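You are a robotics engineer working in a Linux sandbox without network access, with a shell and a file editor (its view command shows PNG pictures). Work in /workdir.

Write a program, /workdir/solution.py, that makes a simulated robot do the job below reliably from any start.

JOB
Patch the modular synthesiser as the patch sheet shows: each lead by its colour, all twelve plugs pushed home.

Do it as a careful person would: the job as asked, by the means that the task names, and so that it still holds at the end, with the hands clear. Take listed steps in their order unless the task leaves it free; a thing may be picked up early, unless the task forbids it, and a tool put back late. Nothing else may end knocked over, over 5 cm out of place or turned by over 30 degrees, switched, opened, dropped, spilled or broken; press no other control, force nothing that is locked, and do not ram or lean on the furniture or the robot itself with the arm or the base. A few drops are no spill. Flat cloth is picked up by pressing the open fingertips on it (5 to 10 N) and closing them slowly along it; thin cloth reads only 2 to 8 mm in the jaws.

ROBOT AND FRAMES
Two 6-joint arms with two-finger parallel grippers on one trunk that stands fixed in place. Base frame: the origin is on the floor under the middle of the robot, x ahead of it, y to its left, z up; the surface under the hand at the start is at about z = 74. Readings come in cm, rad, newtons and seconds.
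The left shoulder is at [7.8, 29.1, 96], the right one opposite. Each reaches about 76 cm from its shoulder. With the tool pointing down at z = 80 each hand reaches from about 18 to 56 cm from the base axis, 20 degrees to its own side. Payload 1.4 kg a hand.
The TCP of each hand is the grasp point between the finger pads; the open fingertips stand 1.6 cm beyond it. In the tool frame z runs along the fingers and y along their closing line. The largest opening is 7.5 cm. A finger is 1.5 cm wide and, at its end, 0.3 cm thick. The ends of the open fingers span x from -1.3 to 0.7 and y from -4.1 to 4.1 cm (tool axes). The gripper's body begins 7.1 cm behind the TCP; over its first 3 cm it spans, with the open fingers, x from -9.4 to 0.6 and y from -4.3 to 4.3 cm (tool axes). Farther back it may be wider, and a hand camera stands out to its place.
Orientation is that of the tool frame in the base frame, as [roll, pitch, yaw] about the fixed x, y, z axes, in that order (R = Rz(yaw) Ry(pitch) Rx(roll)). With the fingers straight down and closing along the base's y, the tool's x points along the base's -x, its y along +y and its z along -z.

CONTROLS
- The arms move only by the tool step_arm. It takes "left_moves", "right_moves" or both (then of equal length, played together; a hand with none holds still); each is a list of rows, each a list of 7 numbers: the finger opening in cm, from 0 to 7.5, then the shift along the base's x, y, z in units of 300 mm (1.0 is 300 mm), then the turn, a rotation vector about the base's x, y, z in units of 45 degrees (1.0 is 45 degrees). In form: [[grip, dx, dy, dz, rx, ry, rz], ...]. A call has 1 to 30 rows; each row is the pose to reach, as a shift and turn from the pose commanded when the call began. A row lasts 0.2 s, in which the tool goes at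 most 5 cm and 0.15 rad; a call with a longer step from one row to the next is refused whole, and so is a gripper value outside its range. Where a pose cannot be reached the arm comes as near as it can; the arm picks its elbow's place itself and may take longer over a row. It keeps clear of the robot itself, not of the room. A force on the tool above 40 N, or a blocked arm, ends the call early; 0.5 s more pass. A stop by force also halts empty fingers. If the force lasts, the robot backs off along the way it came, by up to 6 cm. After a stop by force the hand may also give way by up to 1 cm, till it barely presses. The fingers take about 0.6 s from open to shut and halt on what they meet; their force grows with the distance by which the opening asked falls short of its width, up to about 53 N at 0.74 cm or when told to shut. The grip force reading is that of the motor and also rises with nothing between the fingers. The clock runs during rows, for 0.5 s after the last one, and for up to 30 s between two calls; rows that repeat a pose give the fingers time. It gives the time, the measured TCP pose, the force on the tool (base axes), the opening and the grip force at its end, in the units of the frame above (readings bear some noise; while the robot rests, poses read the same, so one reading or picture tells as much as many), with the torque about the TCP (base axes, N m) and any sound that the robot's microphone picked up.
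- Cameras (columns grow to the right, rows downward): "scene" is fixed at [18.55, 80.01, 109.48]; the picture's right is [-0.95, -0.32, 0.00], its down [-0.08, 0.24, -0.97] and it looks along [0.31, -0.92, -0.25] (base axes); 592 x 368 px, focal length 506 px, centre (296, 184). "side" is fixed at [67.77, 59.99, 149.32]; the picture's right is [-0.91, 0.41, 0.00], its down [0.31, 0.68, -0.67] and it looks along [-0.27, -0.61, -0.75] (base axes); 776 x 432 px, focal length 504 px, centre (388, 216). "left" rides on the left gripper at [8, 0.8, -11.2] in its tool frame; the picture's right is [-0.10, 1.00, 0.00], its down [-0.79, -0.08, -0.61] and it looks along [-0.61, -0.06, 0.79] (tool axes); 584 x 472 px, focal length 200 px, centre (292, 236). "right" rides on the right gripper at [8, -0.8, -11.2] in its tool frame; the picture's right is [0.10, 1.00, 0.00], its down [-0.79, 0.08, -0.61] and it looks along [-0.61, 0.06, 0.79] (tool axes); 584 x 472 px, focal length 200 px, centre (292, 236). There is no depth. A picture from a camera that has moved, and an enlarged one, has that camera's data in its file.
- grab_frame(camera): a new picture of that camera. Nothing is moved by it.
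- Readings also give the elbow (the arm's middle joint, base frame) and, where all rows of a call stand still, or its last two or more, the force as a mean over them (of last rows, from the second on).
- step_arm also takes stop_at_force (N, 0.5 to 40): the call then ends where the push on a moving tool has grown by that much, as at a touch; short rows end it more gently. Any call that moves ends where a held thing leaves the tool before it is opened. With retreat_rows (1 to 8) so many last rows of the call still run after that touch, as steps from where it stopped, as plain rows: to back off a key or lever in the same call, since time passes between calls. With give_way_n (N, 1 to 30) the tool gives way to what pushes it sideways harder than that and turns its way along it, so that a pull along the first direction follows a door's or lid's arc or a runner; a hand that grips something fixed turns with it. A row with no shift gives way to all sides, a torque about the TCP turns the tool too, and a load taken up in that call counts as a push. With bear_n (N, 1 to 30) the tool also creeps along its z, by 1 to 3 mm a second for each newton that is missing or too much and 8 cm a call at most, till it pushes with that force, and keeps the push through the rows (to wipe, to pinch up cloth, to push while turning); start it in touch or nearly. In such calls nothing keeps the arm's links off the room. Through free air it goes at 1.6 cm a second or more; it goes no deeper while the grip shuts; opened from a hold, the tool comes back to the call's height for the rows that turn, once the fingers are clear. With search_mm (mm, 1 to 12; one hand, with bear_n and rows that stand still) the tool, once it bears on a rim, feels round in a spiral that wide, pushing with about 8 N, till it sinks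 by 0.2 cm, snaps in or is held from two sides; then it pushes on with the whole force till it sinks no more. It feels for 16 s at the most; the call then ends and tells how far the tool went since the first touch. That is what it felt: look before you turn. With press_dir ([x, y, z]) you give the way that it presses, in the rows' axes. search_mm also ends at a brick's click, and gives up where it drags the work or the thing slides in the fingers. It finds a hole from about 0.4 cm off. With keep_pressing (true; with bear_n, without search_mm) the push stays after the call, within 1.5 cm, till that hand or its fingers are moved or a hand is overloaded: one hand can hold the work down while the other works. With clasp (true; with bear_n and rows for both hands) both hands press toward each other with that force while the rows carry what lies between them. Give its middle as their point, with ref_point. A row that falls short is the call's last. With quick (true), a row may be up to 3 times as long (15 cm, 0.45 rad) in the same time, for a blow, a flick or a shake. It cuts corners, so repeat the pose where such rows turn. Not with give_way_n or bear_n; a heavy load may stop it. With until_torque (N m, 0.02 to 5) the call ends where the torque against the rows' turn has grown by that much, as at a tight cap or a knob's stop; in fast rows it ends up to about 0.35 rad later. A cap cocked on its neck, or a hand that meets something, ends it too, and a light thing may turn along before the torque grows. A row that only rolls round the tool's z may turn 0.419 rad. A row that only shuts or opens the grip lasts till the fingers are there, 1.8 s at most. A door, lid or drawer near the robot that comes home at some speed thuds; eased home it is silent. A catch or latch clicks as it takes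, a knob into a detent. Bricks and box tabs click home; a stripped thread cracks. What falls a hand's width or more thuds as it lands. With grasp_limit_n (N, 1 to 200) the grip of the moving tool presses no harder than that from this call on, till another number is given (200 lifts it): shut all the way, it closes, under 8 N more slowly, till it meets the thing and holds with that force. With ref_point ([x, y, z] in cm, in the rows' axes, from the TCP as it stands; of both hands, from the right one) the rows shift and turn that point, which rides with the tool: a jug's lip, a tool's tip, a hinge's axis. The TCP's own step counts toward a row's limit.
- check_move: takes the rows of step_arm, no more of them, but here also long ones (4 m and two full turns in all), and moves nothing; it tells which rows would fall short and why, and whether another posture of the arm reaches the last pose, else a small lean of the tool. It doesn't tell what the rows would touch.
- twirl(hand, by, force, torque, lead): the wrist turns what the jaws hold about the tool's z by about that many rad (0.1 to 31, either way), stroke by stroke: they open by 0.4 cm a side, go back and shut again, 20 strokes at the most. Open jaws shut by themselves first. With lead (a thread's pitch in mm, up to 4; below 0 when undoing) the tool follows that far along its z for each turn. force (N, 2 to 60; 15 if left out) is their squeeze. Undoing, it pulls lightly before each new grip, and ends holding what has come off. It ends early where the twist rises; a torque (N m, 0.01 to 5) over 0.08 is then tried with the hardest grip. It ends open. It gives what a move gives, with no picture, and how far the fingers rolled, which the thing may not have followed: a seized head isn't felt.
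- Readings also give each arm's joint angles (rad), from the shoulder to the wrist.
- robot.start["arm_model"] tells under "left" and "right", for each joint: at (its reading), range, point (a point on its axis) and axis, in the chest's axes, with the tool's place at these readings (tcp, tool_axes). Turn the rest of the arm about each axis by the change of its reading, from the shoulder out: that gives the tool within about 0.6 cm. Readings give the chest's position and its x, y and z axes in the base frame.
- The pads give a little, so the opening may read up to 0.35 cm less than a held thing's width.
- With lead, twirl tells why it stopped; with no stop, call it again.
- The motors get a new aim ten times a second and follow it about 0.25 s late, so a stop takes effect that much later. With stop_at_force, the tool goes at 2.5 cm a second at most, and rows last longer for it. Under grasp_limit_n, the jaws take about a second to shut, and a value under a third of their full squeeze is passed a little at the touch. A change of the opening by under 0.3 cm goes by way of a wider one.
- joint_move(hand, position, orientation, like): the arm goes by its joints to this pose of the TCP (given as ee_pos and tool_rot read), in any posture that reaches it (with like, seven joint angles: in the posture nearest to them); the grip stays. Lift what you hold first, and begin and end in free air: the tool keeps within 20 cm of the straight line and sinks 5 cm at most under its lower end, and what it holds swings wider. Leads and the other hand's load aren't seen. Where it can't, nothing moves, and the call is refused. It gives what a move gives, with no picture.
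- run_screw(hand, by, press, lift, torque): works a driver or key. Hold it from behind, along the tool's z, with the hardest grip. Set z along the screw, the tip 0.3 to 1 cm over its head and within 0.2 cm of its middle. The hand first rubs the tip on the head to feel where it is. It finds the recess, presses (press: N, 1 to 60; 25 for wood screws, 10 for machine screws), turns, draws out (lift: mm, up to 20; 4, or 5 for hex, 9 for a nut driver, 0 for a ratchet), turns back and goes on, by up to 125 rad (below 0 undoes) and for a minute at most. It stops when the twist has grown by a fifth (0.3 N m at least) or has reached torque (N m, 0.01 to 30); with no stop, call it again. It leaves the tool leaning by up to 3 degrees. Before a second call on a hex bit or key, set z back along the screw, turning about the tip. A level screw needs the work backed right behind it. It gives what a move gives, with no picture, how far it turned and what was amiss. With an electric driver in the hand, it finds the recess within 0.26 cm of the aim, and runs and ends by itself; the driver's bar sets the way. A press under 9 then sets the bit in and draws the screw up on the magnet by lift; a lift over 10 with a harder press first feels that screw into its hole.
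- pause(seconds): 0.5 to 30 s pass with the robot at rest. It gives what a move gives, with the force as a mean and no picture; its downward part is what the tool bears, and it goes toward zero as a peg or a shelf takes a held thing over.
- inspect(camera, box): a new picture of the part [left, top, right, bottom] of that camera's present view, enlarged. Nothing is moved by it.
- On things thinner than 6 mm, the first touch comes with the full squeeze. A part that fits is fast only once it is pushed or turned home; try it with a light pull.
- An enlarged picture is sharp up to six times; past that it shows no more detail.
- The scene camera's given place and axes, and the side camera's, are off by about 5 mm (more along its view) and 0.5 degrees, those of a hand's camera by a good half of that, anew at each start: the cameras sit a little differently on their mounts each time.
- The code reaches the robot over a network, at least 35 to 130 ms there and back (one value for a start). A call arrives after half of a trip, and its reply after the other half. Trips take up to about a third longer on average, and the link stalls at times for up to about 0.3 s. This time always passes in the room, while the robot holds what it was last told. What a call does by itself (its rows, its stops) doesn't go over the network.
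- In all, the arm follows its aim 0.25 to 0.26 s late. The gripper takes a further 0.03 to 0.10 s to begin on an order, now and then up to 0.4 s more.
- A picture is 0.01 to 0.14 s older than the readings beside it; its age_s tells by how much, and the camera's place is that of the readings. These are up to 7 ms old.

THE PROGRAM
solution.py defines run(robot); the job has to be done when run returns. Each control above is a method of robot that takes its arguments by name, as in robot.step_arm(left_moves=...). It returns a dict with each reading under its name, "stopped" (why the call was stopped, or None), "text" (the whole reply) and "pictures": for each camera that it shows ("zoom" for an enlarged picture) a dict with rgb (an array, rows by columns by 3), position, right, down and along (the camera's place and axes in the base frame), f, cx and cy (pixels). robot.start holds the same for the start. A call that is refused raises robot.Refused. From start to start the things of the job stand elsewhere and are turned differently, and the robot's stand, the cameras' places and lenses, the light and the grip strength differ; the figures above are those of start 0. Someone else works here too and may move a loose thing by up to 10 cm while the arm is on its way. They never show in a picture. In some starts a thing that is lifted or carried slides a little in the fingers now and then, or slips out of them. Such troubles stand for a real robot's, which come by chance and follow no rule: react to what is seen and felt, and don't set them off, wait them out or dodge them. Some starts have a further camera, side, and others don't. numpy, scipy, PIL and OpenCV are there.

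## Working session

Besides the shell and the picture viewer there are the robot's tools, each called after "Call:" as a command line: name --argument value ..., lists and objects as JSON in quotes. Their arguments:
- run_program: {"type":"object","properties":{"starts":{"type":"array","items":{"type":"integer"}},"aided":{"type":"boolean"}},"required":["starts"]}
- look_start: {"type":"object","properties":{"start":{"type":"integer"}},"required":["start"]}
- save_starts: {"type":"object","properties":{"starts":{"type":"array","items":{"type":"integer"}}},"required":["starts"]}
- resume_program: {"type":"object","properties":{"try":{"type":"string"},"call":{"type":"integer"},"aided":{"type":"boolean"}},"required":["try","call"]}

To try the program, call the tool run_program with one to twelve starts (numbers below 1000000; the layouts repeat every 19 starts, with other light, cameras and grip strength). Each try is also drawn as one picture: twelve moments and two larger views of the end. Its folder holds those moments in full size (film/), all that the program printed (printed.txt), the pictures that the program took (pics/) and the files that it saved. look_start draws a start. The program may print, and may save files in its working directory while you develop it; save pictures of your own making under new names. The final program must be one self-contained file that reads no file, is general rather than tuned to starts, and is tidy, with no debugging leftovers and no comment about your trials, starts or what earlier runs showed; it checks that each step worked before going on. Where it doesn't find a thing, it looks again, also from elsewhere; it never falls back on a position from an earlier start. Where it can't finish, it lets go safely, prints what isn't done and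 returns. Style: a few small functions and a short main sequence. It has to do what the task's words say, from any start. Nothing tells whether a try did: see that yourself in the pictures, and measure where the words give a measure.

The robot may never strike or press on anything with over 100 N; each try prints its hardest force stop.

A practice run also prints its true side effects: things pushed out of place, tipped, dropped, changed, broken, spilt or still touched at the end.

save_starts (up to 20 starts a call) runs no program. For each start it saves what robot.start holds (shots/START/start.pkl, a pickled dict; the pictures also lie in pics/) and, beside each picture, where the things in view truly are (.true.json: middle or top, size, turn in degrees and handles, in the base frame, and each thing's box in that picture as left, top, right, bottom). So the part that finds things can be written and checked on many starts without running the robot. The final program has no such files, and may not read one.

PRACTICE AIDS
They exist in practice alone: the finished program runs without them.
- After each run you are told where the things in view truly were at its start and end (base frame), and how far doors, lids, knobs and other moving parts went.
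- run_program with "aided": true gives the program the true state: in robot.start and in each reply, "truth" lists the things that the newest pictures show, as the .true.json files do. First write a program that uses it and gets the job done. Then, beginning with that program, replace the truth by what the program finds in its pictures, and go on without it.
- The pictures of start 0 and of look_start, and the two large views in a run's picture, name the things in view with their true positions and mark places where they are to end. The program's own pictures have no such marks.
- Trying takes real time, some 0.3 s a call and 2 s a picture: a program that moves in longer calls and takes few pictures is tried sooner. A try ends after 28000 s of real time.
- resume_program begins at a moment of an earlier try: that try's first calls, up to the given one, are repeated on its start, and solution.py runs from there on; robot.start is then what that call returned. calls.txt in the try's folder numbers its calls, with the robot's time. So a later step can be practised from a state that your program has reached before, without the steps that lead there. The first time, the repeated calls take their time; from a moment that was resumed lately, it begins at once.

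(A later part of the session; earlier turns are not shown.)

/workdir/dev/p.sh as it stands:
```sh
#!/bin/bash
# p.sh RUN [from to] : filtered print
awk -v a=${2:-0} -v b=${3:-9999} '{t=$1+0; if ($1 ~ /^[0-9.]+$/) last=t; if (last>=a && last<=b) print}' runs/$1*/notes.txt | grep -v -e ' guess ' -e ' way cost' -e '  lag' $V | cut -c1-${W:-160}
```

```bash
cd /workdir; cat src/d_plan.py
```

```text
# ---------------------------------------------------------------- planning

ARCH = 11.0  # how high a plugged lead stands over the panel


def room_distance(rig, points, stand=18.0, spare=None):
    """How far points are from the table, the synth and its plugs (but the one in `spare`), and the things around."""
    points = np.float32(points)
    boxes = [CASE, ((3.2, -20.5, -9), (5, 20.5, 1.6)), ((-14, -36, -9), (11, -27, -2.5))]
    boxes += [(JACKS[jack] - 0.65, JACKS[jack] + [0.65, 0.65, 4.0]) for jack in rig.seated if jack != spare]
    in_base = np.float32(rig.synth.outer(points.reshape(-1, 3))).reshape(points.shape)
    in_base[..., 1] = abs(in_base[..., 1])
    return np.min([points[..., 2] - TABLE, 0.94 * (stand - points[..., 0]) + 0.34 * (points[..., 2] - TABLE),
                   box_distance(in_base, (-20, -1, 76), (17.5, 45.5, 86)), box_distance(in_base, (-2, 23, 76), (14, 37, 125)),
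                   *(box_distance(points, *box) for box in boxes)], 0)


def clearances(arm, tools, opening=OPEN, **room):
    """How far each sphere of the gripper is from the room, at each pose."""
    spheres = gripper_spheres(arm.hand, opening)
    return room_distance(arm.rig, tools.outer(spheres[:, :3]), **room) - spheres[:, 3]


def brushing(arm, tools):
    """How deep the gripper is among the plugged leads' arches, at each pose."""
    spheres = gripper_spheres(arm.hand, OPEN)[::-3]
    points, depth = np.float32(tools.outer(spheres[:, :3])), np.zeros(tools.p.shape[:-1])
    for colour in set(arm.rig.seated.values()):
        ends = np.array([JACKS[jack] for jack, held in arm.rig.seated.items() if held == colour])
        if len(ends) == 2:
            inside = spheres[:, 3] - box_distance(points, ends.min(0) - [2, 2, 0], ends.max(0) + [2, 2, ARCH])
            depth += np.clip(inside, 0, 2).mean(-1)
    return depth


def plan_way(arm, goal, tether=None, stand=18.0):
    """Joint angles that lead to a tool pose, clear of the room; a tether (place, length) keeps the fingertips near."""
    start, end = arm.joints(), limited(arm.joints_for(goal))
    offsets = np.vstack([grid([0, -5], [0], [0, 3, 7, 12, 18]), [-10, 0, 3]])
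    first, last = (limited(arm.joints_for(pose.shifted(offsets)), np.minimum(EASY_LOW, q), np.maximum(EASY_HIGH, q))
                   for pose, q in ((arm.pose(), start), (goal, end)))
    ways = np.array([[start, a, b, end] for a in first for b in last])
    along = np.concatenate([np.linspace(ways[:, k], ways[:, k + 1], count, axis=1) for k, count in enumerate((4, 12, 4))], 1)
    tools = arm.pose(along.reshape(-1, 6))
    tools = Pose(tools.p.reshape(len(ways), -1, 3), tools.R.reshape(len(ways), -1, 3, 3))
    costs = norm(np.diff(tools.p, axis=1)).sum(1) / 25 + 1.5 * brushing(arm, tools).sum(1)
    if tether:
        costs += 2 * np.maximum(norm(tools.p - tether[0]).max(1) - tether[1], 0)
    best = np.inf, None
    for k in np.argsort(costs):
        if costs[k] < best[0]:
            room = clearances(arm, tools[k], arm.opening, stand=stand).min(1)
            wanted = np.minimum(np.minimum(room[0] + 0.4 * norm(tools.p[k] - tools.p[k, 0]), 3.5),
                                room[-1] + 0.4 * norm(tools.p[k] - tools.p[k, -1]))
            best = min(best, (costs[k] + 3 * np.maximum(wanted - room, 0).max(), k))
    note('way', 'cost %.1f (%.1f)' % (best[0], costs[best[1]]), offsets[best[1] // len(offsets)], offsets[best[1] % len(offsets)])  # DEV
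    return ways[best[1], 1:]


def within_reach(arm, tool, shift):
    """The tool pose shifted by as much of `shift` as the arm can reach, but by a third of it at least."""
    tools = tool.shifted(np.outer(np.linspace(1, 1 / 3, 9), shift))
    return tools[np.argmax(np.minimum(joint_margin(arm.joints_for(tools)), -0.02))]


def tipped_to_reach(arm, tool):
    """Joint angles for a tool pose that is tipped forward as far as the arm needs to reach it."""
    side = heading(arm.joints_for(tool)[0] + np.pi / 2) @ arm.rig.synth.R
    q = arm.joints_for(tool.twisted(np.outer(np.arange(0, -1.8, -0.1), np.r_[side, 0, 0, 0])))
    margin = np.minimum(q - EASY_LOW, EASY_HIGH - q)[:, :4].min(1)
    return limited(q[np.argmax(np.minimum(margin, 0.03))], EASY_LOW, EASY_HIGH)


def share_in_view(arm, tools, points):
    """How many of the points the camera shows from each tool pose, past the gripper and the case, from 0 to 1."""
    cameras = arm.camera(tools)
    pixels = arm.lens.pixels(points, cameras)
    sight = cameras.p[:, None] - points
    at_panel_height = points + sight * np.clip(-points[:, 2:] / np.maximum(sight[..., 2:], 0.1), 0, 1)
    past_case = (points[:, 2] > 0) | (box_distance(at_panel_height, *CASE) > 0.2)
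    return (arm.lens.shows(pixels, 25) & (sample(arm.blind(), pixels) == 0) & past_case).mean(1)


def plan_view(arm, targets, eye):
    """A tool pose from which the camera, about at `eye`, sees most of the targets past the gripper; and its merit."""
    rng, count = arm.rig.random, 5000
    q = rng.uniform(JOINT_LOW, JOINT_HIGH, (count, 6))
    toward = arm.rig.synth.outer(eye[None])[0] - SHOULDERS[arm.hand]
    q[:, :5] = q[:, :5] * [0, 0, 0, 0.65, 0.6] + [np.arctan2(toward[1], toward[0]), 0.5, 1.5, 0.5, 0]
    R = arm.rig.synth.R.T @ arm_chain(arm.hand, q)[2].R
    eyes = eye + rng.normal(0, [3, 5, 3], (count, 3))
    tools = Pose(eyes - R @ arm.mount.p, R)
    q = arm.joints_for(tools)
    tools, q, eyes = (values[joint_margin(q) > 0.05] for values in (tools, q, eyes))
    if not len(q):
        return None, -np.inf
    panel = np.minimum(share_in_view(arm, tools, np.array(list(JACKS.values())) + 0.1 * Z), 0.5)
    merit = 10 * share_in_view(arm, tools, targets) + 4 * panel - norm(eyes - eye) / 8 - 0.4 * abs(q - arm.joints()).max(1)
    best = np.argsort(-merit)[:60]
    merit = merit[best] + np.minimum(clearances(arm, tools[best]).min(1) - 6, 0) - 5 * brushing(arm, tools[best])
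    return tools[best[np.argmax(merit)]], merit.max()


@dataclass
class Grip:
    """A way to take a plug: its pose in the shut jaws, the tool's pose, the way back, the jaws' width open and shut."""
    arm: Arm
    plug: Pose
    held: Pose
    tool: Pose
    back: np.ndarray
    opening: float
    width: float
    merit: float


def held_plug(angle, depth, part=BODY):
    """A plug in the tool frame, at `angle` from the fingers toward the camera, their tips `depth` past its axis."""
    pin = np.stack([np.sin(angle), 0 * angle, np.cos(angle)], -1)
    side = np.cross(Y, pin)
    sunk = np.sign(angle) * (depth - 0.575 * abs(np.cos(angle)))
    return Pose(FINGERTIP - part[0] * pin + sunk[..., None] * side, np.stack([side, Y + 0 * pin, pin], -1))


def jaw_opening(part, skew):
    """How far the jaws open for a part of a plug that lies askew between them."""
    return (part[1] + PLAY + np.sin(abs(skew))) / np.cos(skew)


def spun(plug, rolls):
    return plug @ Pose(np.zeros((len(rolls), 3)), turn(np.outer(rolls, Z)))


def stand_behind(plug):
    """Where the patch sheet's stand may begin."""
    return max(18.0, plug.p[0] + 2.5)


def best_grip(arm, plug, angles, skew, bonus, part=BODY, spare=None):
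    """The best grip on a part of a plug, or None.

    It is sought over the roll about the plug, the plug's angle in the jaws (in the range `angles`, each worth
    bonus(angle)), the jaws' skew to the plug, the fingertips' depth, and a shift aside that keeps a finger off a wall.
    """
    rng, room = arm.rig.random, dict(spare=spare, stand=stand_behind(plug))
    low, high = np.array([[-4, 4], angles, [-skew, skew], [0.1 if skew else 0.25, 0.75], [-0.4, 0.4]]).T
    level = unit(np.cross(Z, plug.R[:, 2]))

    def grips(options):
        roll, angle, skews, depth, aside = options.T
        held, swivel = held_plug(angle, depth, part), turn(np.outer(skews, X))
        middle = (part[0] - 1.4 * np.maximum(abs(skews[:, None]) - 0.5, 0)) * Z
        lying = spun(plug, roll).shifted(np.outer(aside, level)) @ Pose(middle - part[0] * swivel[..., 2], swivel)
        tools = lying @ held.inverse()
        return held, tools, unit(lying.R[..., 0] * np.sign(angle)[:, None] - tools.R[..., 2] + 0.5 * Z)

    def merits(options):
        _, tools, back = grips(options)
        _, angle, skews, depth, aside = options.T
        q, rise = arm.joints_for(tools), tools.shifted(2.5 * back)
        margin = np.minimum(joint_margin(q), joint_margin(arm.joints_for(rise)) + 0.05)
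        gaps = clearances(arm, tools, jaw_opening(part, np.median(abs(skews))), **room)
        fault = (np.maximum(-gaps.min(1), 0) + 5 * np.maximum(-margin, 0)
                 + np.maximum(1.5 - room_distance(arm.rig, plug.p + 4 * back, **room), 0))
        tilt = tools.R[:, 2, 1]
        off_middle = abs(aside - 0.8 * tilt * (tools.R[..., 1] @ level))
        return (bonus(angle) + 4 * np.minimum(margin, 0.2) + np.interp(gaps[:, TIPS:].min(1), (0, 0.3, 0.7), (-1.5, 0.4, 1.4))
                + 4 * np.minimum(depth, 0.6) + 0.5 * depth - 1.5 * abs(skews) - 1.5 * off_middle - 10 * fault
                - abs(tilt) - 12 * abs(tilt) ** 3 - 2 * brushing(arm, tools) - 0.1 * abs(q - arm.joints()).max(1)), fault

    options = rng.uniform(low, high, (12000 if skew else 3000, 5))
    reach = joint_margin(joint_angles(arm.hand, arm.rig.synth @ grips(options)[1]))
    options = options[(reach > -0.06) & (bonus(options[:, 1]) > -9)][:500]
    if not len(options):
        return None
    for size in (0.2, 0.12, 0.07, 0.04, 0.02):
        best = options[np.argsort(-merits(options)[0])[:8]]
        nearby = best[rng.integers(len(best), size=130)] + size * rng.normal(0, [0.7, 0.8, 1, 1.2, 2], (130, 5))
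        options = np.clip(np.vstack([best, nearby]), low, high)
    merit, fault = merits(options)
    k = np.argmax(merit)
    held, tool, back = (value[k] for value in grips(options))
    grip = Grip(arm, plug, held, tool, back, jaw_opening(part, options[k, 2]), part[1], merit[k])
    grip.text = ('NECK ' if part is NECK else '') + '%s phi%d tilt%d skew%d e%.2f aside%.2f gap%.2f fault%.2f m%.1f' % (arm.hand[0], np.degrees(options[k, 1]), np.degrees(np.arcsin(tool.R[2, 1])), np.degrees(options[k, 2]), options[k, 3], options[k, 4], clearances(arm, tool[None], grip.opening, **room)[0, TIPS:].min(), fault[k], merit[k])  # DEV
    return grip if fault[k] < (0.45 if skew else 0.05) else None


def close_view(grip):
    """A tool pose a little short of a grip, from which the camera shows most of the plug; and how much that is."""
    arm, side = grip.arm, unit(np.cross(Z, grip.plug.R[:, 2]))
    shifts = grid([5, 3.5, 2.5], [0, 2, 4], [0, -1.5, -3], [0, -1.5, 1.5])
    tools = grip.tool.shifted(shifts @ np.stack([grip.back, Z, *grip.tool.R.T[:2]]))
    outline = grip.plug.p + grid([-2.2, -1.2, -0.2, 0.6, 1.3], [-0.5, 0.5]) @ np.stack([grip.plug.R[:, 2], side])
    gaps = clearances(arm, tools, grip.opening, stand=stand_behind(grip.plug)).min(1)
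    shown, margin = share_in_view(arm, tools, outline), joint_margin(arm.joints_for(tools))
    best = np.argmax(6 * shown - 0.25 * norm(shifts - shifts[0]) + 3 * np.minimum(gaps, 1.5) + 20 * np.minimum(margin, 0.01))
    return tools[best], shown[best]


def panel_view(arm):
    """A raised tool pose, in much the present posture, from which the camera shows the panel."""
    q = arm.joints() + grid([-0.15, 0, 0.15], [-0.1, -0.2, -0.3, -0.45], [0, 0.2, 0.4], [-0.15, 0, 0.2], [0], [0])
    tools = arm.pose(limited(q, EASY_LOW, EASY_HIGH))
    panel = share_in_view(arm, tools, np.array(list(JACKS.values())) + 0.1 * Z)
    merit = (10 * np.minimum(panel, 0.5) + np.minimum(clearances(arm, tools).min(1), 3) - 2 * brushing(arm, tools)
             + 0.3 * np.minimum(arm.camera(tools).p[:, 2], 10) - 2 * norm(q - arm.joints()))
    note('panelview', (q - arm.joints())[np.argmax(merit)], panel[np.argmax(merit)], arm.camera(tools).p[np.argmax(merit)])  # DEV
    return tools[np.argmax(merit)]


def best_seat(arm, held, jack):
    """The best of a held plug's poses when it is home in a jack, and its merit."""
    plugs = spun(home_pose(jack), np.radians(np.arange(0, 360, 6)))
    tools = plugs @ held.inverse()
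    ahead = unit(tools.R[..., 2] * [1, 1, 0])
    plugs, tools, ahead = (values[ahead[:, 0] > 0] for values in (plugs, tools, ahead))
    margin = np.min([joint_margin(arm.joints_for(tools.shifted(by))) for by in (0 * Z, 6 * Z, -4 * ahead)]
                    + [joint_margin(arm.pushing_aim(tools, 18)) + 0.1], 0)
    gap = clearances(arm, tools, spare=jack)[:, TIPS:].min(1)
    merit = 4 * np.minimum(margin, 0.2) + 2 * np.minimum(gap - 0.9, 0) - 2 * brushing(arm, tools) + 0.8 * ahead[:, 0]
    merit[(margin < 0.01) | (gap < 0.1)] = -10
    return plugs[np.argmax(merit)], merit.max()


def inserting_grips(arm, plugs, jack, spare=None):
    """For each plug, the best grip with which the arm can both take it and push it into the jack, or None."""
    angles = np.radians([25, 40, 50, 57, 63, 68])
    worth = np.array([best_seat(arm, held_plug(angle, 0.55), jack)[1] for angle in angles])
    worth = np.where(worth > -10, worth - 3 * (angles - np.radians(48)) ** 2, -200)
    return [best_grip(arm, plug, angles[[0, -1]], 0, lambda angle: np.interp(angle, angles, worth), spare=spare)
            for plug in plugs]


def carrying_grips(arm, plug):
    """The best grips on a plug's body and on its neck, each if there is one."""
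    grips = (best_grip(arm, plug, (-2.6, 2.6), 0.9, lambda angle: -20.0 * (abs(angle) < 0.4)),
             best_grip(arm, plug, (-1.6, 2.4), 0.5, lambda angle: -20.0 * (abs(angle) < 0.4) - 0.8, NECK))
    return [grip for grip in grips if grip]


def gap_to_leads(rig, points, colours, most):
    """How far points are from where the loose leads of these colours lie, but `most` at most."""
    lying = np.vstack([np.zeros((0, 3))] + [rig.lying[colour] for colour in colours if not rig.jacks_of(colour)])
    return norm(points[..., None, :2] - lying[:, :2]).min(-1, initial=most)


def elbow_room(rig, plugs, colour):
    """How far plugs of a lead lie from the other leads, as far as it matters to the jaws."""
    others = [other for other in LEADS if other != colour]
    return gap_to_leads(rig, plugs.outer(np.outer([-1, 0.7], Z)), others, 2.2).min(-1)


def ease(arm, tools):
    """The merit of tool poses: within reach, and clear of the room and the plugged leads."""
    margin, gap = joint_margin(arm.joints_for(tools)), clearances(arm, tools)[:, TIPS:].min(1)
    return (np.interp(margin, (-0.11, -0.1, 0, 0.2), (-40, -2.5, 0, 0.8)) + 6 * np.minimum(gap - 0.5, 0)
            - 2 * brushing(arm, tools))


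def places_by_jack(jack, length):
    """Places and headings for a lead's second plug, drawn out straight from the jack of its first, and their merits."""
    reach, yaw = grid(length - np.array([7.5, 9, 11]), np.radians(np.arange(90, 271, 5))).T
    places = JACKS[jack] + reach[:, None] * heading(yaw)
    x = places[:, 0]
    return places, heading(yaw), 0.3 * (reach - length + 7.5) - 3 * np.maximum(-18 - x, 0) - 20 * (abs(x + 6.3) < 2)


def places_in_lane(rig, colour):
    """The same for a loose lead. It is to lie along the synth's front, inside those that are plugged in before it."""
    (_, length, *jacks), rank = LEADS[colour], list(LEADS).index(colour)
    x, y, yaw = grid(np.arange(-18, -9), np.arange(-23, 24, 2), np.radians([-98, -90, -82, 82, 90, 98])).T
    places = np.stack([x, y, 0 * x], 1)
    cables = places[:, None] - np.linspace(0, length + 8, 7)[:, None] * heading(yaw)[:, None]
    aside = cables[..., 1].mean(1) - np.mean([JACKS[jack][1] for jack in jacks])
    merit = (gap_to_leads(rig, cables, list(LEADS)[:rank], 2).mean(1) - 0.1 * abs(aside) - 0.1 * abs(x + 16 - rank)
             - 0.5 * abs(cables[:, -1, 0] + 13 - rank / 2) - np.maximum(abs(cables[:, -1, 1]) - 23, 0))
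    return places, heading(yaw), merit - 2


def best_place(grip, colour):
    """Where to lay a held plug, clear of other leads, so that it can be taken again for inserting; and the merit."""
    arm, rig = grip.arm, grip.arm.rig
    jacks = rig.jacks_of(colour)
    places, pins, merit = places_by_jack(jacks[0], LEADS[colour][1]) if jacks else places_in_lane(rig, colour)
    places[:, 2] = ground_under(places) + PLUG_RADIUS
    plugs = Pose(places, np.stack([Z + 0 * pins, np.cross(pins, Z), pins], -1))
    laid = plugs @ Pose(0 * Z, turn(np.pi * Z * (grip.held.R[0, 2] < 0)))
    merit += 1.3 * elbow_room(rig, plugs, colour) - np.maximum(abs(places[:, 1]) - 23, 0)
    some = np.argsort(40 * (joint_margin(arm.joints_for(laid @ grip.held.inverse())) < -0.1) - merit)[:200]
    again = plugs[some] @ held_plug(np.radians(58), 0.5).inverse()
    merit = (merit[some] + ease(arm, laid[some] @ grip.held.inverse())
             + np.max([ease(other, again) - (other is not arm) for other in rig.arms], 0))
    note('place', plugs.p[some[np.argmax(merit)]], pins[some[np.argmax(merit)]], '%.1f' % merit.max())  # DEV
    return laid[some[np.argmax(merit)]], merit.max()
```

```bash
cd /workdir; cat src/e_find.py
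```

```text
# ---------------------------------------------------------------- finding things

PARKED = np.array([0.6, -0.4, 1.2, 1.0, 0, 0])


def find_synth(rig):
    """Find the synth with a fixed camera, or check that it still stands where it was found."""
    if rig.busy:
        park(rig.busy)
    for camera in (name for name in ("scene", "side") if name in rig.robot.start["pictures"]):
        view = Picture.of(rig.robot.grab_frame(camera=camera)["pictures"][camera])
        for rough in chain([rig.synth] if rig.synth else [], likely_synth_poses(view)):
            seen = replace(view, pose=rough.inverse() @ view.pose)
            picture = rig.photograph(camera, seen, 0 * Z, 15)
            found = locate_camera(picture, placement_doubt(picture))
            if found:
                seen.pose = seen.pose.twisted(found[0])
                seen.white = grey_tint(seen)
                synth = view.pose @ seen.pose.inverse()
                synth = flat_pose(*synth.p[:2], np.arctan2(synth.R[1, 0], synth.R[0, 0]))
                if not rig.synth or norm(synth.outer(20 * Y[None]) - rig.synth.outer(20 * Y[None]))[0] + norm(synth.p - rig.synth.p) > 1:
                    rig.synth = synth
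                    note('SYNTH', synth.p, np.degrees(rotvec(synth.R)[2]))  # DEV
                rig.fixed = camera, seen
                return True
    return False


def go(arm, goal, **limits):
    """Bring an arm's tool to a pose in free air, after parking the other arm."""
    rig = arm.rig
    if rig.busy not in (None, arm):
        park(rig.busy)
    rig.busy = arm
    arm.follow(plan_way(arm, goal, **limits), hold=2)


def park(arm):
    q = PARKED * [1 if arm.hand == "left" else -1, 1, 1, 1, 1, 1]
    arm.follow(plan_way(arm, arm.pose(q)) if arm is arm.rig.busy else [q])
    arm.rig.busy = None


def survey(rig, targets, eye, arms):
    """Look at the targets from about `eye` with one of the arms; gives that arm and its picture."""
    for attempt in range(4):
        if attempt == 2:
            find_synth(rig)
        for arm in arms:
            arm.opening = OPEN
        views = [(arm, *plan_view(arm, targets, eye)) for arm in arms]
        arm, tool, merit = max(views, key=lambda view: view[2] + 2 * (view[0] is rig.busy))
        note('survey', arm.hand, eye, ['%.1f' % v[2] for v in views], arm.camera(tool).p if tool else None)  # DEV
        if tool:
            go(arm, tool)
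            picture, located = arm.look()
            if located:
                return arm, picture
        eye = eye * [0.8, 0.7, 1]
    raise Trouble("the hand's camera doesn't show the panel")


def fit_from_side(rig, colour, plug, covariance):
    """A plug's pose, improved by the fixed camera if that shows its front end."""
    camera, view = rig.fixed
    if view.shows(view.pixels(plug.p[None]), 10)[0]:
        fit = fit_plug(rig.photograph(camera, view, plug.p, 3), colour, plug, covariance)
        if fit.shows(6):
            return fit.plug
    return plug


def locate_plug(arm, colour, rough, seen_before=False):
    """The pose of a loose plug that the hand's camera shows near a rough pose, or None."""
    picture, doubt = arm.zoom(rough.p, 4), np.sqrt(0.02 + arm.camera_doubt()[5, 5])
    for guesses in (guess_plugs(picture, colour)[:2], [rough]):
        fits = [fit_loose_plug(picture, colour, guess, doubt, rough if seen_before else None) for guess in guesses]
        plugs = [fit.plug for fit in fits if fit.shows(17) and stands_out(picture, colour, fit.plug)]
        if plugs:
            plug = min(plugs, key=lambda plug: norm(plug.p - rough.p))
            return plug.shifted(max(TABLE + PLUG_RADIUS - plug.p[2], 0) * Z)
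    return None


def note_leads(rig, picture):
    """Remember where the leads lie on the table before the synth."""
    for colour in LEADS:
        rays = picture.rays(np.argwhere(colour_mask(picture, colour, strict=True) > 0.5)[:, ::-1] + 0.5)
        points = picture.pose.p + rays * (TABLE + 0.3 - picture.pose.p[2]) / np.minimum(rays[:, 2:], -1e-3)
        points = points[box_distance(points, (-23, -26, -9), (-6.3, 26, 0)) < 0]
        rig.lying[colour] = np.unique(np.round(points / 0.7), axis=0) * 0.7
    note('lying', {c: len(p) for c, p in rig.lying.items()}); dump(dict(kind='lying', lying=dict(rig.lying), clock=rig.state['clock']))  # DEV


def lies_behind(rig, colour, plugs):
    return not rig.jacks_of(colour) and any(plug.p[0] > 2 for plug in plugs)


def find_loose_plugs(rig, colour):
    """Look before the synth and behind it, from ever other places, for the loose plugs of a lead."""
    plugged = rig.jacks_of(colour)
    for attempt in range(6):
        behind = attempt % 2 and (attempt > 1 or not plugged)
        targets = grid([10.5, 14, 18] if behind else np.arange(-23, 2, 3), np.arange(-24, 25, 4), [TABLE + 1])
        targets[box_distance(targets, *CASE) < 0, 2] = 1
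        for jack in plugged:
            targets = targets[norm(targets - JACKS[jack]) < LEADS[colour][1] + 4]
        eye = np.array([2 if behind else -16, targets[:, 1].mean(), 26]) + rig.random.normal(0, [2, 5, 1]) * min(rig.failures + attempt // 2, 2)
        arm, picture = survey(rig, targets, eye, rig.arms)
        if not behind:
            note_leads(rig, picture)
        guesses = [guess for guess in guess_plugs(picture, colour) if not any(
            norm(np.cross(JACKS[jack] + 1.5 * Z - guess.p, unit(guess.p - picture.pose.p))) < 1.6 for jack in plugged)]
        plugs = []
        for guess in guesses[:4]:
            plug = len(plugs) + len(plugged) < 2 and locate_plug(arm, colour, guess)
            if plug and all(norm(plug.p - place) > 2 for place in [p.p for p in plugs] + [JACKS[jack] + Z for jack in plugged]):
                plugs.append(plug)
                report(rig, colour, 'found', plug)  # DEV
        if plugs and (attempt or not lies_behind(rig, colour, plugs)):
            return plugs
    raise Trouble(f"no loose {colour} plug is in view")


def height_in_jack(picture, jack, colour):
    """How far a picture shows the plug in a jack to stand above home, or None."""
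    fit = fit_plug(picture, colour, home_pose(jack).shifted(0.2 * Z), np.diag([0.03, 0.03, 0.03, 0.08, 0.08, 0.35]) ** 2)
    return fit.plug.p[2] - FACE if fit.shows(12) else None


def plug_heights(rig):
    """How far each plugged plug stands above home; None for one that no view shows in its jack."""
    heights = dict.fromkeys(rig.seated)
    for attempt in range(6):
        doubtful = [jack for jack, height in heights.items() if height is None or (attempt < 3 and height > LOOSE)]
        if not doubtful:
            break
        targets = np.array([JACKS[jack] + Z for jack in doubtful])
        first = targets[rig.random.integers(len(targets))]
        eye = np.array([-20, (first if attempt else targets.mean(0))[1], 17]) + rig.random.normal(0, [2, 4, 2]) * min(attempt, 2)
        arm, _ = survey(rig, targets, eye, rig.arms)
        while doubtful:
            middle = np.array([-1.5, JACKS[doubtful[0]][1], 1])
            picture = arm.zoom(middle, 6.5)
            for jack in [jack for jack in doubtful if abs(JACKS[jack][1] - middle[1]) < 5.5]:
                doubtful.remove(jack)
                seen = [h for h in (heights[jack], height_in_jack(picture, jack, rig.seated[jack])) if h is not None]
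                heights[jack] = min(seen, default=None)
        note('heights', {j: h and round(float(h), 2) for j, h in heights.items()})  # DEV
    return heights
```

```bash
cd /workdir; cat src/f_work.py; cat src/dev.py
```

```text
# ---------------------------------------------------------------- handling plugs

def choose_grip(rig, colour, plugs, jacks):
    """The best grip on one of the plugs, and which of the jacks it goes to; none if it is first laid down elsewhere."""
    def worth(grip, jack=None):
        if jack:
            detour = norm(grip.plug.p - JACKS[jack]) - min(norm(plug.p - JACKS[jack]) for plug in plugs)
            crossed = grip.plug.R[1, 2] * (JACKS[jack][1] - np.mean([JACKS[other][1] for other in jacks])) < 0
            cost = 0.12 * detour + 1.5 * crossed
        else:
            cost = 2.1 - 0.3 * min(best_place(grip, colour)[1], 1)
        cost += 1.5 * max(1.4 - elbow_room(rig, grip.plug, colour), 0) + 6 * max(0.9 - close_view(grip)[1], 0)
        return grip.merit - cost + 1.2 * (grip.arm is rig.busy) + rig.random.normal(0, 0.6 * rig.failures)

    choices = [(worth(grip, jack), grip, jack) for arm in rig.arms for jack in jacks
               for grip in inserting_grips(arm, plugs, jack) if grip]
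    if max((merit for merit, _, _ in choices), default=0) < 3 or rig.failures > 1:
        choices += [(worth(grip), grip, None) for arm in rig.arms for plug in plugs for grip in carrying_grips(arm, plug)]
    for merit, grip, jack in sorted(choices, key=lambda c: -c[0])[:3]: note('  choice %.1f' % merit, grip.text, jack, grip.plug.p)  # DEV
    if not choices:
        raise Trouble(f"the {colour} plug can't be gripped where it lies")
    return max(choices, key=lambda choice: choice[0])[1:]


def approach(grip):
    """Stop short of a plug with the jaws open, and learn the arm's errors there, or near there, from the panel."""
    arm = grip.arm
    if not arm.looks:
        survey(arm.rig, np.array(list(JACKS.values())) + Z, np.array([-14, grip.plug.p[1] / 2, 24]), [arm])
    arm.opening = grip.opening
    near, stand = close_view(grip)[0], stand_behind(grip.plug)
    note('closeview', close_view(grip)[1])  # DEV
    go(arm, near, stand=stand)
    if not arm.look()[1]:
        go(arm, panel_view(arm), stand=stand)
        arm.look()
        go(arm, near, stand=stand)


def take(grip, plug):
    """Close the jaws on a plug, whose pose may differ a little from the grip's. Tips that go low rest on the ground."""
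    arm = grip.arm
    tool = aligned(grip.plug, plug) @ grip.plug.inverse() @ grip.tool
    tips = tool.outer(gripper_spheres(arm.hand, grip.opening)[:TIPS, :3])
    arm.settle(tool.shifted(1.5 * grip.back), 0.25, 3)
    if (tips[:, 2] - ground_under(tips)).min() < 0.15:
        way = arm.joints_for(tool.shifted(np.outer([1.2, 0.9, 0.6, 0.3, 0, 0, 0, 0], grip.back)))
        push = np.outer([0, 0, 0, 0, 0.3, 0.65, 1, 1], arm.pushing_aim(tool, 3) - arm.joints_for(tool))
        arm.play(arm.leading(limited(way)) + push)
        note('settle', 'P', (tool.outer(FINGERTIP[None]) - arm.pose().outer(FINGERTIP[None]))[0], np.degrees(arm.pose().twist_to(tool)[:3]))  # DEV
    else:
        arm.settle(tool, 0.2, 2)
    width = arm.set_opening(0)
    note('width', width, (tool.outer(FINGERTIP[None]) - arm.pose().outer(FINGERTIP[None]))[0])  # DEV
    watch(arm.rig, plug.p, 7, 'took')  # DEV
    arm.grip = grip
    if not grip.width - 0.27 < width < BODY[1] + 0.27:
        release(arm, 4 * grip.back)
        raise Trouble("the jaws didn't close on the plug alone")


def release(arm, away):
    arm.set_opening(OPEN)
    arm.grip = None
    arm.move(within_reach(arm, arm.pose(), away))


def pick_up(rig, colour, plugs, jacks):
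    """Lift one of a lead's loose plugs; gives the grip and the jack, as choose_grip does."""
    for leeway in (1, 1.7, 2.4):
        grip, jack = choose_grip(rig, colour, plugs, jacks)
        approach(grip)
        plug = locate_plug(grip.arm, colour, grip.plug, seen_before=True)
        if not plug:
            break
        report(rig, colour, 'close', plug)  # DEV
        if norm(plug.p - grip.plug.p) < 1 + 0.8 * leeway and norm(plug.R[:, 2] - grip.plug.R[:, 2]) < 0.17 * leeway:
            take(grip, plug)
            grip.arm.move(within_reach(grip.arm, grip.arm.pose(), 4 * grip.back))
            return grip, jack
        plugs = [plug]
    raise Trouble(f"the {colour} plug isn't where it was seen")


def trail(arm, length, goal, pin):
    """Lift a whole lead clear of the synth, set its end down, and draw it out along `pin` toward the tool pose `goal`."""
    here, top = arm.pose(), length + 15
    rise = np.array([min(here.p[0], 12), here.p[1], top]) - here.p
    way = [here.shifted(share * rise) for share in (0.25, 0.5, 1)]
    way += [goal.shifted(height * Z - share * (length + 3) * pin)
            for share, height in ((1, top - goal.p[2]), (1, length + 2), (0.45, 0.8 * length), (0.1, 0.35 * length))]
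    way = [tipped_to_reach(arm, tool) for tool in way]
    arm.follow(way[:4], speed=3, hold=10)
    watch(arm.rig, arm.pose().p - 15 * Z, 25, 'hang')  # DEV
    arm.follow(way[4:], speed=2.5)
    watch(arm.rig, goal.p - 10 * pin, 25, 'trail')  # DEV


def tether(rig, colour):
    """For a lead with one plug in: the place and the length within which its other plug must stay."""
    return next(((JACKS[jack] + 3 * Z, LEADS[colour][1] - 2) for jack in rig.jacks_of(colour)), None)


def lay_down(grip, colour):
    """Lay the held plug where it can be taken again for inserting."""
    arm, limit, (place, merit) = grip.arm, tether(grip.arm.rig, colour), best_place(grip, colour)
    if merit < -15:
        raise Trouble(f"there is no place to lay the {colour} plug")
    tool = place @ grip.held.inverse()
    if not limit:
        trail(arm, LEADS[colour][1], tool, place.R[:, 2])
    go(arm, within_reach(arm, tool, 2.5 * Z), tether=limit)
    arm.settle(tool.shifted(0.1 * Z), 0.2, 2)
    release(arm, 5 * Z)
    watch(arm.rig, place.p, 20, 'laid')  # DEV


def hover_over(grip, colour, jack):
    """Carry the held plug over a jack and see how it sits in the jaws; gives its pose when home."""
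    arm, rig = grip.arm, grip.arm.rig
    home = best_seat(arm, grip.held, jack)[0]
    for height in (4, 8, 6):
        tool = home @ grip.held.inverse()
        go(arm, tool.shifted(max(4.5, height - arm.camera(tool).p[2]) * Z), tether=tether(rig, colour))
        if arm.look()[1]:
            break
    else:
        raise Trouble(f"{jack} isn't in view")
    plug = arm.pose() @ grip.held
    covariance = held_spread(arm.pose(), plug)
    fit = fit_plug(arm.zoom(plug.p, 2.8), colour, plug, covariance, BESIDE_JAWS)
    if fit.shows(6):
        grip.held, covariance = arm.pose().inverse() @ fit.plug, 2 * fit.covariance + spread(0.01, 0.05)
    report(rig, colour, 'in hand' if fit.shows(6) else 'NOT SEEN in hand', fit.plug)  # DEV
    arm.move(aligned(fit.plug, home).shifted(2.5 * Z) @ grip.held.inverse())
    plug = fit_from_side(rig, colour, arm.pose() @ grip.held, covariance)
    report(rig, colour, 'from side', plug)  # DEV
    grip.held = arm.pose().inverse() @ plug
    note('held phi %.0f' % np.degrees(np.arctan2(grip.held.R[0, 2], grip.held.R[2, 2])), grip.held.inner(FINGERTIP[None])[0])  # DEV
    if abs(arm.width() - grip.width) > 0.3:
        raise Trouble(f"the {colour} plug has slipped in the jaws")
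    return leaned(grip, aligned(plug, home), jack)


def leaned(grip, home, jack):
    """A held plug's pose in a jack, leaned about its tip as far as is needed to keep the hand off the table."""
    angles, tip = np.linspace(-0.28, 0.28, 15), Pose(TIP, np.eye(3))
    leans = Pose(0 * Z, turn(np.outer(angles, grip.held.R[1])))
    homes = home @ tip @ leans @ tip.inverse()
    gaps = clearances(grip.arm, homes @ grip.held.inverse(), spare=jack)[:, TIPS:].min(1)
    best = np.argmax(np.minimum(gaps, 0.5) - abs(angles))
    note('lean %.0f gap %.2f (%.2f)' % (np.degrees(angles[best]), gaps[best], gaps[7]))  # DEV
    if gaps[best] < -0.1:
        raise Trouble("the plug has turned in the jaws")
    return homes[best]


def pin_offset(arm, home):
    """Where the held plug's tip is, from its place when the plug is at `home`."""
    return ((arm.pose() @ arm.grip.held).outer(TIP[None]) - home.outer(TIP[None]))[0]


def enter(arm, home):
    """Rub the held plug's pin in a zigzag over the jack in which it is to be at `home`; tells whether it went in."""
    tool, bias = home @ arm.grip.held.inverse(), np.zeros(3)
    ahead = unit(tool.R[:, 2] * [1, 1, 0])
    zigzag = (np.outer(np.linspace(-0.45, 0.63, 19), ahead)
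              + np.outer(0.8 * np.sin(np.arange(19) * np.pi / 3), np.cross(Z, ahead)))
    way = np.vstack([zigzag[0] + 1.55 * Z, zigzag[0] + 1.35 * Z, zigzag + 1.3 * Z])
    push = np.outer(np.minimum(np.arange(len(way)) / 2, 1), arm.pushing_aim(tool, 3) - arm.joints_for(tool))
    F = np.stack([ahead, np.cross(Z, ahead), Z])  # DEV
    for k in range(3):
        if k:
            arm.move(tool.shifted(bias + zigzag[0] + 2.5 * Z))
        arm.settle(tool.shifted(bias + zigzag[0] + 1.8 * Z), 0.2, 2)
        arm.play(arm.leading(arm.joints_for(tool.shifted(bias + way))) + push)
        rubbed = pin_offset(arm, home)
        arm.steer([arm.pushing_aim(replace(tool, p=arm.pose().p - 0.2 * Z), 9)], 1.5, 1)
        note('  CYCLE', k, F @ rubbed, F @ pin_offset(arm, home))  # DEV
        if pin_offset(arm, home)[2] < 0.72:
            return True
        bias += 0.6 * (0.45 * ahead - rubbed) * [1, 1, 0]
    return False


def push_home(arm, tool, force):
    """Push the held plug down its jack; tells whether it snapped in."""
    snaps = arm.rig.snaps
    tool = replace(tool, p=np.r_[arm.pose().p[:2], tool.p[2] + 0.25])
    arm.steer([arm.pushing_aim(tool, force)], speed=3, hold=2)
    note('  pushed', arm.pose().p - tool.p + 0.25 * Z, arm.rig.state[arm.hand + '_ft_force'], arm.rig.snaps - snaps)  # DEV
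    arm.steer([arm.pushing_aim(replace(tool, p=arm.pose().p), 1)])
    return arm.rig.snaps > snaps


def leave_plug(arm):
    release(arm, -6 * unit(arm.pose().R[:, 2] * [1, 1, 0.7]))


def insert(grip, colour, jack):
    """Put the held plug into a jack and let go of it."""
    arm, rig = grip.arm, grip.arm.rig
    snaps = rig.snaps
    for _ in range(2):
        home = hover_over(grip, colour, jack)
        tool = home @ grip.held.inverse()
        if enter(arm, home):
            rig.seated[jack] = colour
            push_home(arm, tool, 20)
            leave_plug(arm)
            watch(rig, JACKS[jack] + [-4, 0, 2], 14, 'left')  # DEV
            report(rig, colour, 'SEATED ' + jack, home)  # DEV
            if rig.snaps == snaps:
                press_again(rig, jack, 0.5)
            return
        arm.move(tool.shifted(4 * Z))
    raise Trouble(f"the {colour} plug doesn't enter {jack}")


def press_again(rig, jack, height):
    """Take hold of a plug that stands `height` above home in its jack, and push it home."""
    plug = home_pose(jack).shifted(height * Z)
    grips = [grip for arm in rig.arms for grip in inserting_grips(arm, [plug], jack, spare=jack) if grip]
    if not grips:
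        raise Trouble(f"the plug in {jack} can't be reached")
    grip = max(grips, key=lambda grip: grip.merit + 1.2 * (grip.arm is rig.busy))
    note('AGAIN', jack, grip.text)  # DEV
    approach(grip)
    take(grip, plug)
    grip.arm.grip = None
    push_home(grip.arm, grip.arm.pose().shifted(-height * Z), 28)
    leave_plug(grip.arm)


# ---------------------------------------------------------------- the job

def fetch(rig, colour):
    """Bring a lead to the synth's front if it lies behind; tells whether it was there already."""
    plugs = find_loose_plugs(rig, colour)
    if lies_behind(rig, colour, plugs):
        lay_down(pick_up(rig, colour, plugs, [])[0], colour)
    return not lies_behind(rig, colour, plugs)


def plug_in(rig, colour):
    """Plug in one more end of a lead, or lay it where that can be done; tells whether both ends are in."""
    plugs = find_loose_plugs(rig, colour)
    free = [jack for jack in LEADS[colour][2:] if jack not in rig.seated]
    grip, jack = pick_up(rig, colour, plugs, [] if lies_behind(rig, colour, plugs) else free)
    if jack:
        insert(grip, colour, jack)
    else:
        lay_down(grip, colour)
    return len(rig.jacks_of(colour)) == 2


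def let_go(rig, colour):
    """After trouble: lay down what is held and open the jaws; after more, see that the synth is where it was."""
    arm = rig.busy
    if arm and arm.grip and arm.width() > 0.2:
        with suppress(Trouble, rig.robot.Refused):
            lay_down(arm.grip, colour)
    if arm and arm.opening < OPEN:
        with suppress(Trouble, rig.robot.Refused):
            release(arm, 3 * Z - 3 * arm.pose().R[:, 2])
    if rig.failures == 2:
        with suppress(Trouble, rig.robot.Refused):
            find_synth(rig)


def attempt(step, rig, colour, *arguments):
    """What a step gives, or None if it ran into trouble."""
    try:
        result = step(rig, *arguments)
        rig.failures = 0
        return result
    except (Trouble, rig.robot.Refused) as trouble:
        print(f"{colour}: {trouble}")
        watch(rig, np.array([-6, 0, 0]), 25, 'trouble')  # DEV
        rig.failures += 1
        let_go(rig, colour)
        return None


def persist(step, rig, colour):
    """Repeat a step on a lead till it is done, but give up after four failures in a row."""
    for _ in range(8):
        note('=====', step.__name__, colour, len(rig.jacks_of(colour)))  # DEV
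        if attempt(step, rig, colour, colour) or rig.failures > 3:
            break
    rig.failures = 0


def gather(rig):
    """Bring all leads to the front while no plugged lead stands in the way."""
    for colour in LEADS:
        if len(rig.lying[colour]) < 20:
            persist(fetch, rig, colour)


def patch(rig):
    for colour in LEADS:
        if len(rig.jacks_of(colour)) < 2:
            persist(plug_in, rig, colour)


def check(rig):
    """Look at every plug, and press on those that stand high; gives the jacks that were not in order."""
    faulty = [jack for _, _, *jacks in LEADS.values() for jack in jacks if jack not in rig.seated]
    for jack, height in plug_heights(rig).items():
        if height is None:
            del rig.seated[jack]
        elif height > LOOSE:
            attempt(press_again, rig, rig.seated[jack], jack, height)
        else:
            continue
        faulty.append(jack)
    return faulty


def run(robot):
    rig = Rig(robot)
    RIG.append(rig)  # DEV
    for arm in rig.arms:
        park(arm)
    if not any(find_synth(rig) for _ in range(3)):
        return print("Nothing is patched: the synthesiser isn't in view.")
    gather(rig)
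    faulty = list(JACKS)
    for _ in range(ROUNDS):
        patch(rig)
        with suppress(Trouble, robot.Refused):
            faulty = check(rig)
        if not faulty:
            break
    if rig.busy:
        park(rig.busy)
    print("Not sure to be home: " + ", ".join(faulty) if faulty else "All twelve plugs are home.")

import pickle, time as _time
np.set_printoptions(precision=2, suppress=True, linewidth=190)
import time; SWING = 1; LOG = [0]; RIG = []; TRUTH = {}; WATCH = True; LIMIT = 2000; T0 = _time.time()
def note(*a):
    with open('notes.txt', 'a') as f: _print('%6.1f' % (RIG[0].state['clock'] if RIG else 0), *a, file=f)
_print = print
def print(*a):
    note('PRINT', *a); _print('%.0f' % (RIG[0].state['clock'] if RIG else 0), *a, flush=True)
def dump(d):
    with open('log.pkl', 'ab') as f: pickle.dump(d, f)
def tapped(reply):
    TRUTH['now'] = reply.get('truth') or []
    if 'heard' in reply: note('HEARD in picture', reply['heard'])
    return reply
def keep(cam, picture):
    if not RIG: return
    rig = RIG[0]; n = LOG[0]; LOG[0] += 1
    d = dict(kind='pic', n=n, cam=cam, tag=TRUTH.pop('tag', ''), rgb=cv2.imencode('.png', picture.rgb)[1], p=picture.pose.p, R=picture.pose.R, f=picture.f, centre=picture.centre, white=picture.white, truth=TRUTH.get('now'), clock=rig.state['clock'], seated=dict(rig.seated))
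    for arm in rig.arms:
        if arm.hand == cam or (arm is rig.busy and cam not in HANDS):
            if rig.synth: d.update(hand=arm.hand, tool=(arm.pose().p, arm.pose().R), read=(arm.reading().p, arm.reading().R), opening=arm.opening, errors=arm.errors.copy(), doubt=arm.doubt.copy())
    if rig.synth: d.update(synth=(rig.synth.p, rig.synth.R))
    dump(d); note('pic', n, cam, d['tag'], 'real %d' % (_time.time() - T0))
def relog(picture, tag):
    if RIG: dump(dict(kind='re', n=LOG[0] - 1, tag=tag, p=picture.pose.p, R=picture.pose.R, white=picture.white))
    if tag == 'UNLOCATED': note(tag)
def fitlog(picture, colour, guess, prior, fit):
    plug = fit.plug
    if RIG: dump(dict(kind='fit', n=LOG[0] - 1, f=picture.f, colour=colour, guess=(guess.p, guess.R), prior=prior, plug=(plug.p, plug.R), cov=fit.covariance, ok=fit.fitting > .4))
    note('  fit' if prior is not None else '  best', colour, '%.1f %.1f' % (fit.fitting[:6].sum(), fit.fitting.sum()), plug.p, plug.R[:, 2])
def watch(rig, at, radius, tag=''):
    if not WATCH or not rig.fixed: return
    TRUTH['tag'] = tag
    cam, v = rig.fixed
    if 'side' in rig.robot.start['pictures'] and radius > 5:
        cam = 'side'; v = Picture.of(rig.robot.start['pictures'][cam]); v.pose = rig.synth.inverse() @ v.pose
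    rig.photograph(cam, v, np.array(at, float), radius)
def report(rig, colour, tag, plug):
    T = [(rig.synth.inner(np.array([t['centre']]))[0], t.get('tilt')) for t in TRUTH.get('now') or [] if t['name'] == colour + ' plug']
    t = min(T, key=lambda t: norm(t[0] - plug.p), default=None)
    note(tag, colour, plug.p, plug.R[:, 2], *(('| err', plug.p - t[0], 'tilt %.0f/%s' % (np.degrees(np.arccos(min(1, abs(plug.R[2, 2])))), t[1])) if t else ()))
def played(arm, n):
    s = arm.rig.state
    if s['clock'] > LIMIT: raise SystemExit
    if s['stopped']: note('STOP', s['stopped'][:150])
    if 'heard' in s: note('HEARD', s['heard'])
    off = (arm.aim - arm.joints()) / SLACK
    if abs(off).max() > 2.5: note('  lag', off.round(1), s[arm.hand + '_ft_force'])
    dump(dict(kind='move', clock=s['clock'], hand=arm.hand, n=n, aim=arm.aim, q=arm.joints(), F=s[arm.hand + '_ft_force'], width=arm.width(), text=s['text'][:300] if s['stopped'] else ''))
```

```bash
cd /workdir; cat dev/takes.py; cat dev/t72.py; cat dev/q.sh; cat dev/b.sh; cat dev/ed.py; ls runs | tail -30
```

```text
#!/usr/bin/env python3
# takes.py RUNPREFIX : one line per take (all=1 for easy ones as well)
import sys,glob,re
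def sq(s): return re.sub(r'\[ ','[',re.sub(r' \]',']',re.sub(' +',' ',s))).strip()
for d in sorted(glob.glob(f'/workdir/runs/{sys.argv[1]}*')):
    L=open(d+'/notes.txt').read().split('\n'); ch=None; loc='';pic=None
    for i,l in enumerate(L):
        t=l[:7].strip(); b=l[7:]
        if b.startswith('  choice') and not L[i-1][7:].startswith('  choice'): ch=sq(b)[7:]; loc=''; st=[]
        if b.startswith('AGAIN'): ch=sq(b); loc=''; st=[]
        if b.startswith('UNLOC'): loc+='U'
        if b.startswith('panel'): loc+='p'
        if b.startswith('close'): cl=sq(b).split('] ')[0][6:]+']'
        if b.startswith('settle') and ch: st.append(sq(b)[9:].split('] ')[0]+']')
        if b.startswith('STOP') and ch: st.append('STOP')
        if ch and (b.startswith('width') or b.startswith('PRINT')):
            m=re.search(r'pic (\d+)',L[i+1] if b.startswith('width') else L[i+1])
            rear=float(re.search(r'\[(\S+)',ch).group(1))>2 if '[' in ch else 0
            ok=b.startswith('width') and abs(float(b.split()[1])-(.45 if 'NECK' in ch else 1.1))<.27
            if rear or not ok or len(sys.argv)>2: print(d[-2:],t,'#'+(m.group(1) if m else ''),re.sub(r'^\S+ | None|fault0.00 | m-?\d\.\d','',ch),loc,' '.join(st[-2:]),'=>',sq(b)[-28:])
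            ch=None
# second-plug carries: from, planned place, found afterwards, next choice
import sys,glob,re
def sq(s): return re.sub(r'\[ ','[',re.sub(r' \]',']',re.sub(' +',' ',s))).strip()
def r1(s): return re.sub(r'(-?\d+\.\d)\d',r'\1',sq(s))
for d in sorted(sum((glob.glob(f'/workdir/runs/{r}*') for r in sys.argv[1:]),[])):
    L=open(d+'/notes.txt').read().split('\n'); st=None; wait=0
    for i,l in enumerate(L):
        b=l[7:]
        if '=====' in b: st=b.split()[1:]
        if b.startswith('SEATED'): J=' '.join(b.split()[1:3])
        if b.startswith('close '): cl=r1(b.split('|')[0]).split(' ',2)[2]
        if b.startswith('place'): pl=r1(b[6:])
        if b.startswith('  choice') and not L[i-1][7:].startswith('  choice'):
            ch=sq(b).split()
            if wait==2: print(' =>',ch[1],*ch[2:5], 'CARRY' if 'None' in ch else 'ins'); wait=0
        if ' laid ' in b and st[0]=='plug_in' and st[2]=='1':
            if wait: print()
            print(d[-3:],st[1][:3],J[:8],*ch[2:4],cl,'->',pl,end=''); wait=1
        if b.startswith('found') and wait==1: print(' got',r1(b.split('|')[0]).split(' ',2)[2],end=''); wait=2
#!/bin/bash
# q.sh RUN [from to] : short notes
V="-e starts -e panel -e pic.[0-9] -e .fit. -e best -e settle -e survey -e rest -e HEARD -e DIRECT -e SYNTH $V" W=${W:-120} bash dev/p.sh "$@" | awk '/ choice /{if (c++) next} !/ choice /{c=0} {print}' | sed -e 's/  */ /g' -e 's/\[ /[/g' -e 's/ \]/]/g' -e 's/the arm was blocked.*/blocked/' -e 's/stopped in row//'
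#!/bin/bash
# build an experiment: library + dev helpers + experiment
cd /workdir; cat src/[a-y]_*.py src/dev.py "$@" > solution.py; python3 -m py_compile solution.py
def edit(path, *pairs):
    path='/workdir/src/'+path if '/' not in path else path
    s=open(path).read()
    for a,b in pairs:
        if isinstance(a,tuple):
            i=s.index(a[0]); j=s.index(a[1],i+1) if a[1] else len(s); s=s[:i]+b+s[j:]
        else:
            assert a in s,(path,a); s=s.replace(a,b)
    open(path,'w').write(s)
017_start86
017_start89
017_start91
017_start92
017_start94
018_start76
019_start76
019_start77
019_start78
019_start81
019_start82
019_start83
019_start85
019_start86
019_start89
019_start90
019_start91
019_start94
020_start100
020_start101
020_start102
020_start103
020_start104
020_start105
020_start106
020_start95
020_start96
020_start97
020_start98
020_start99
```

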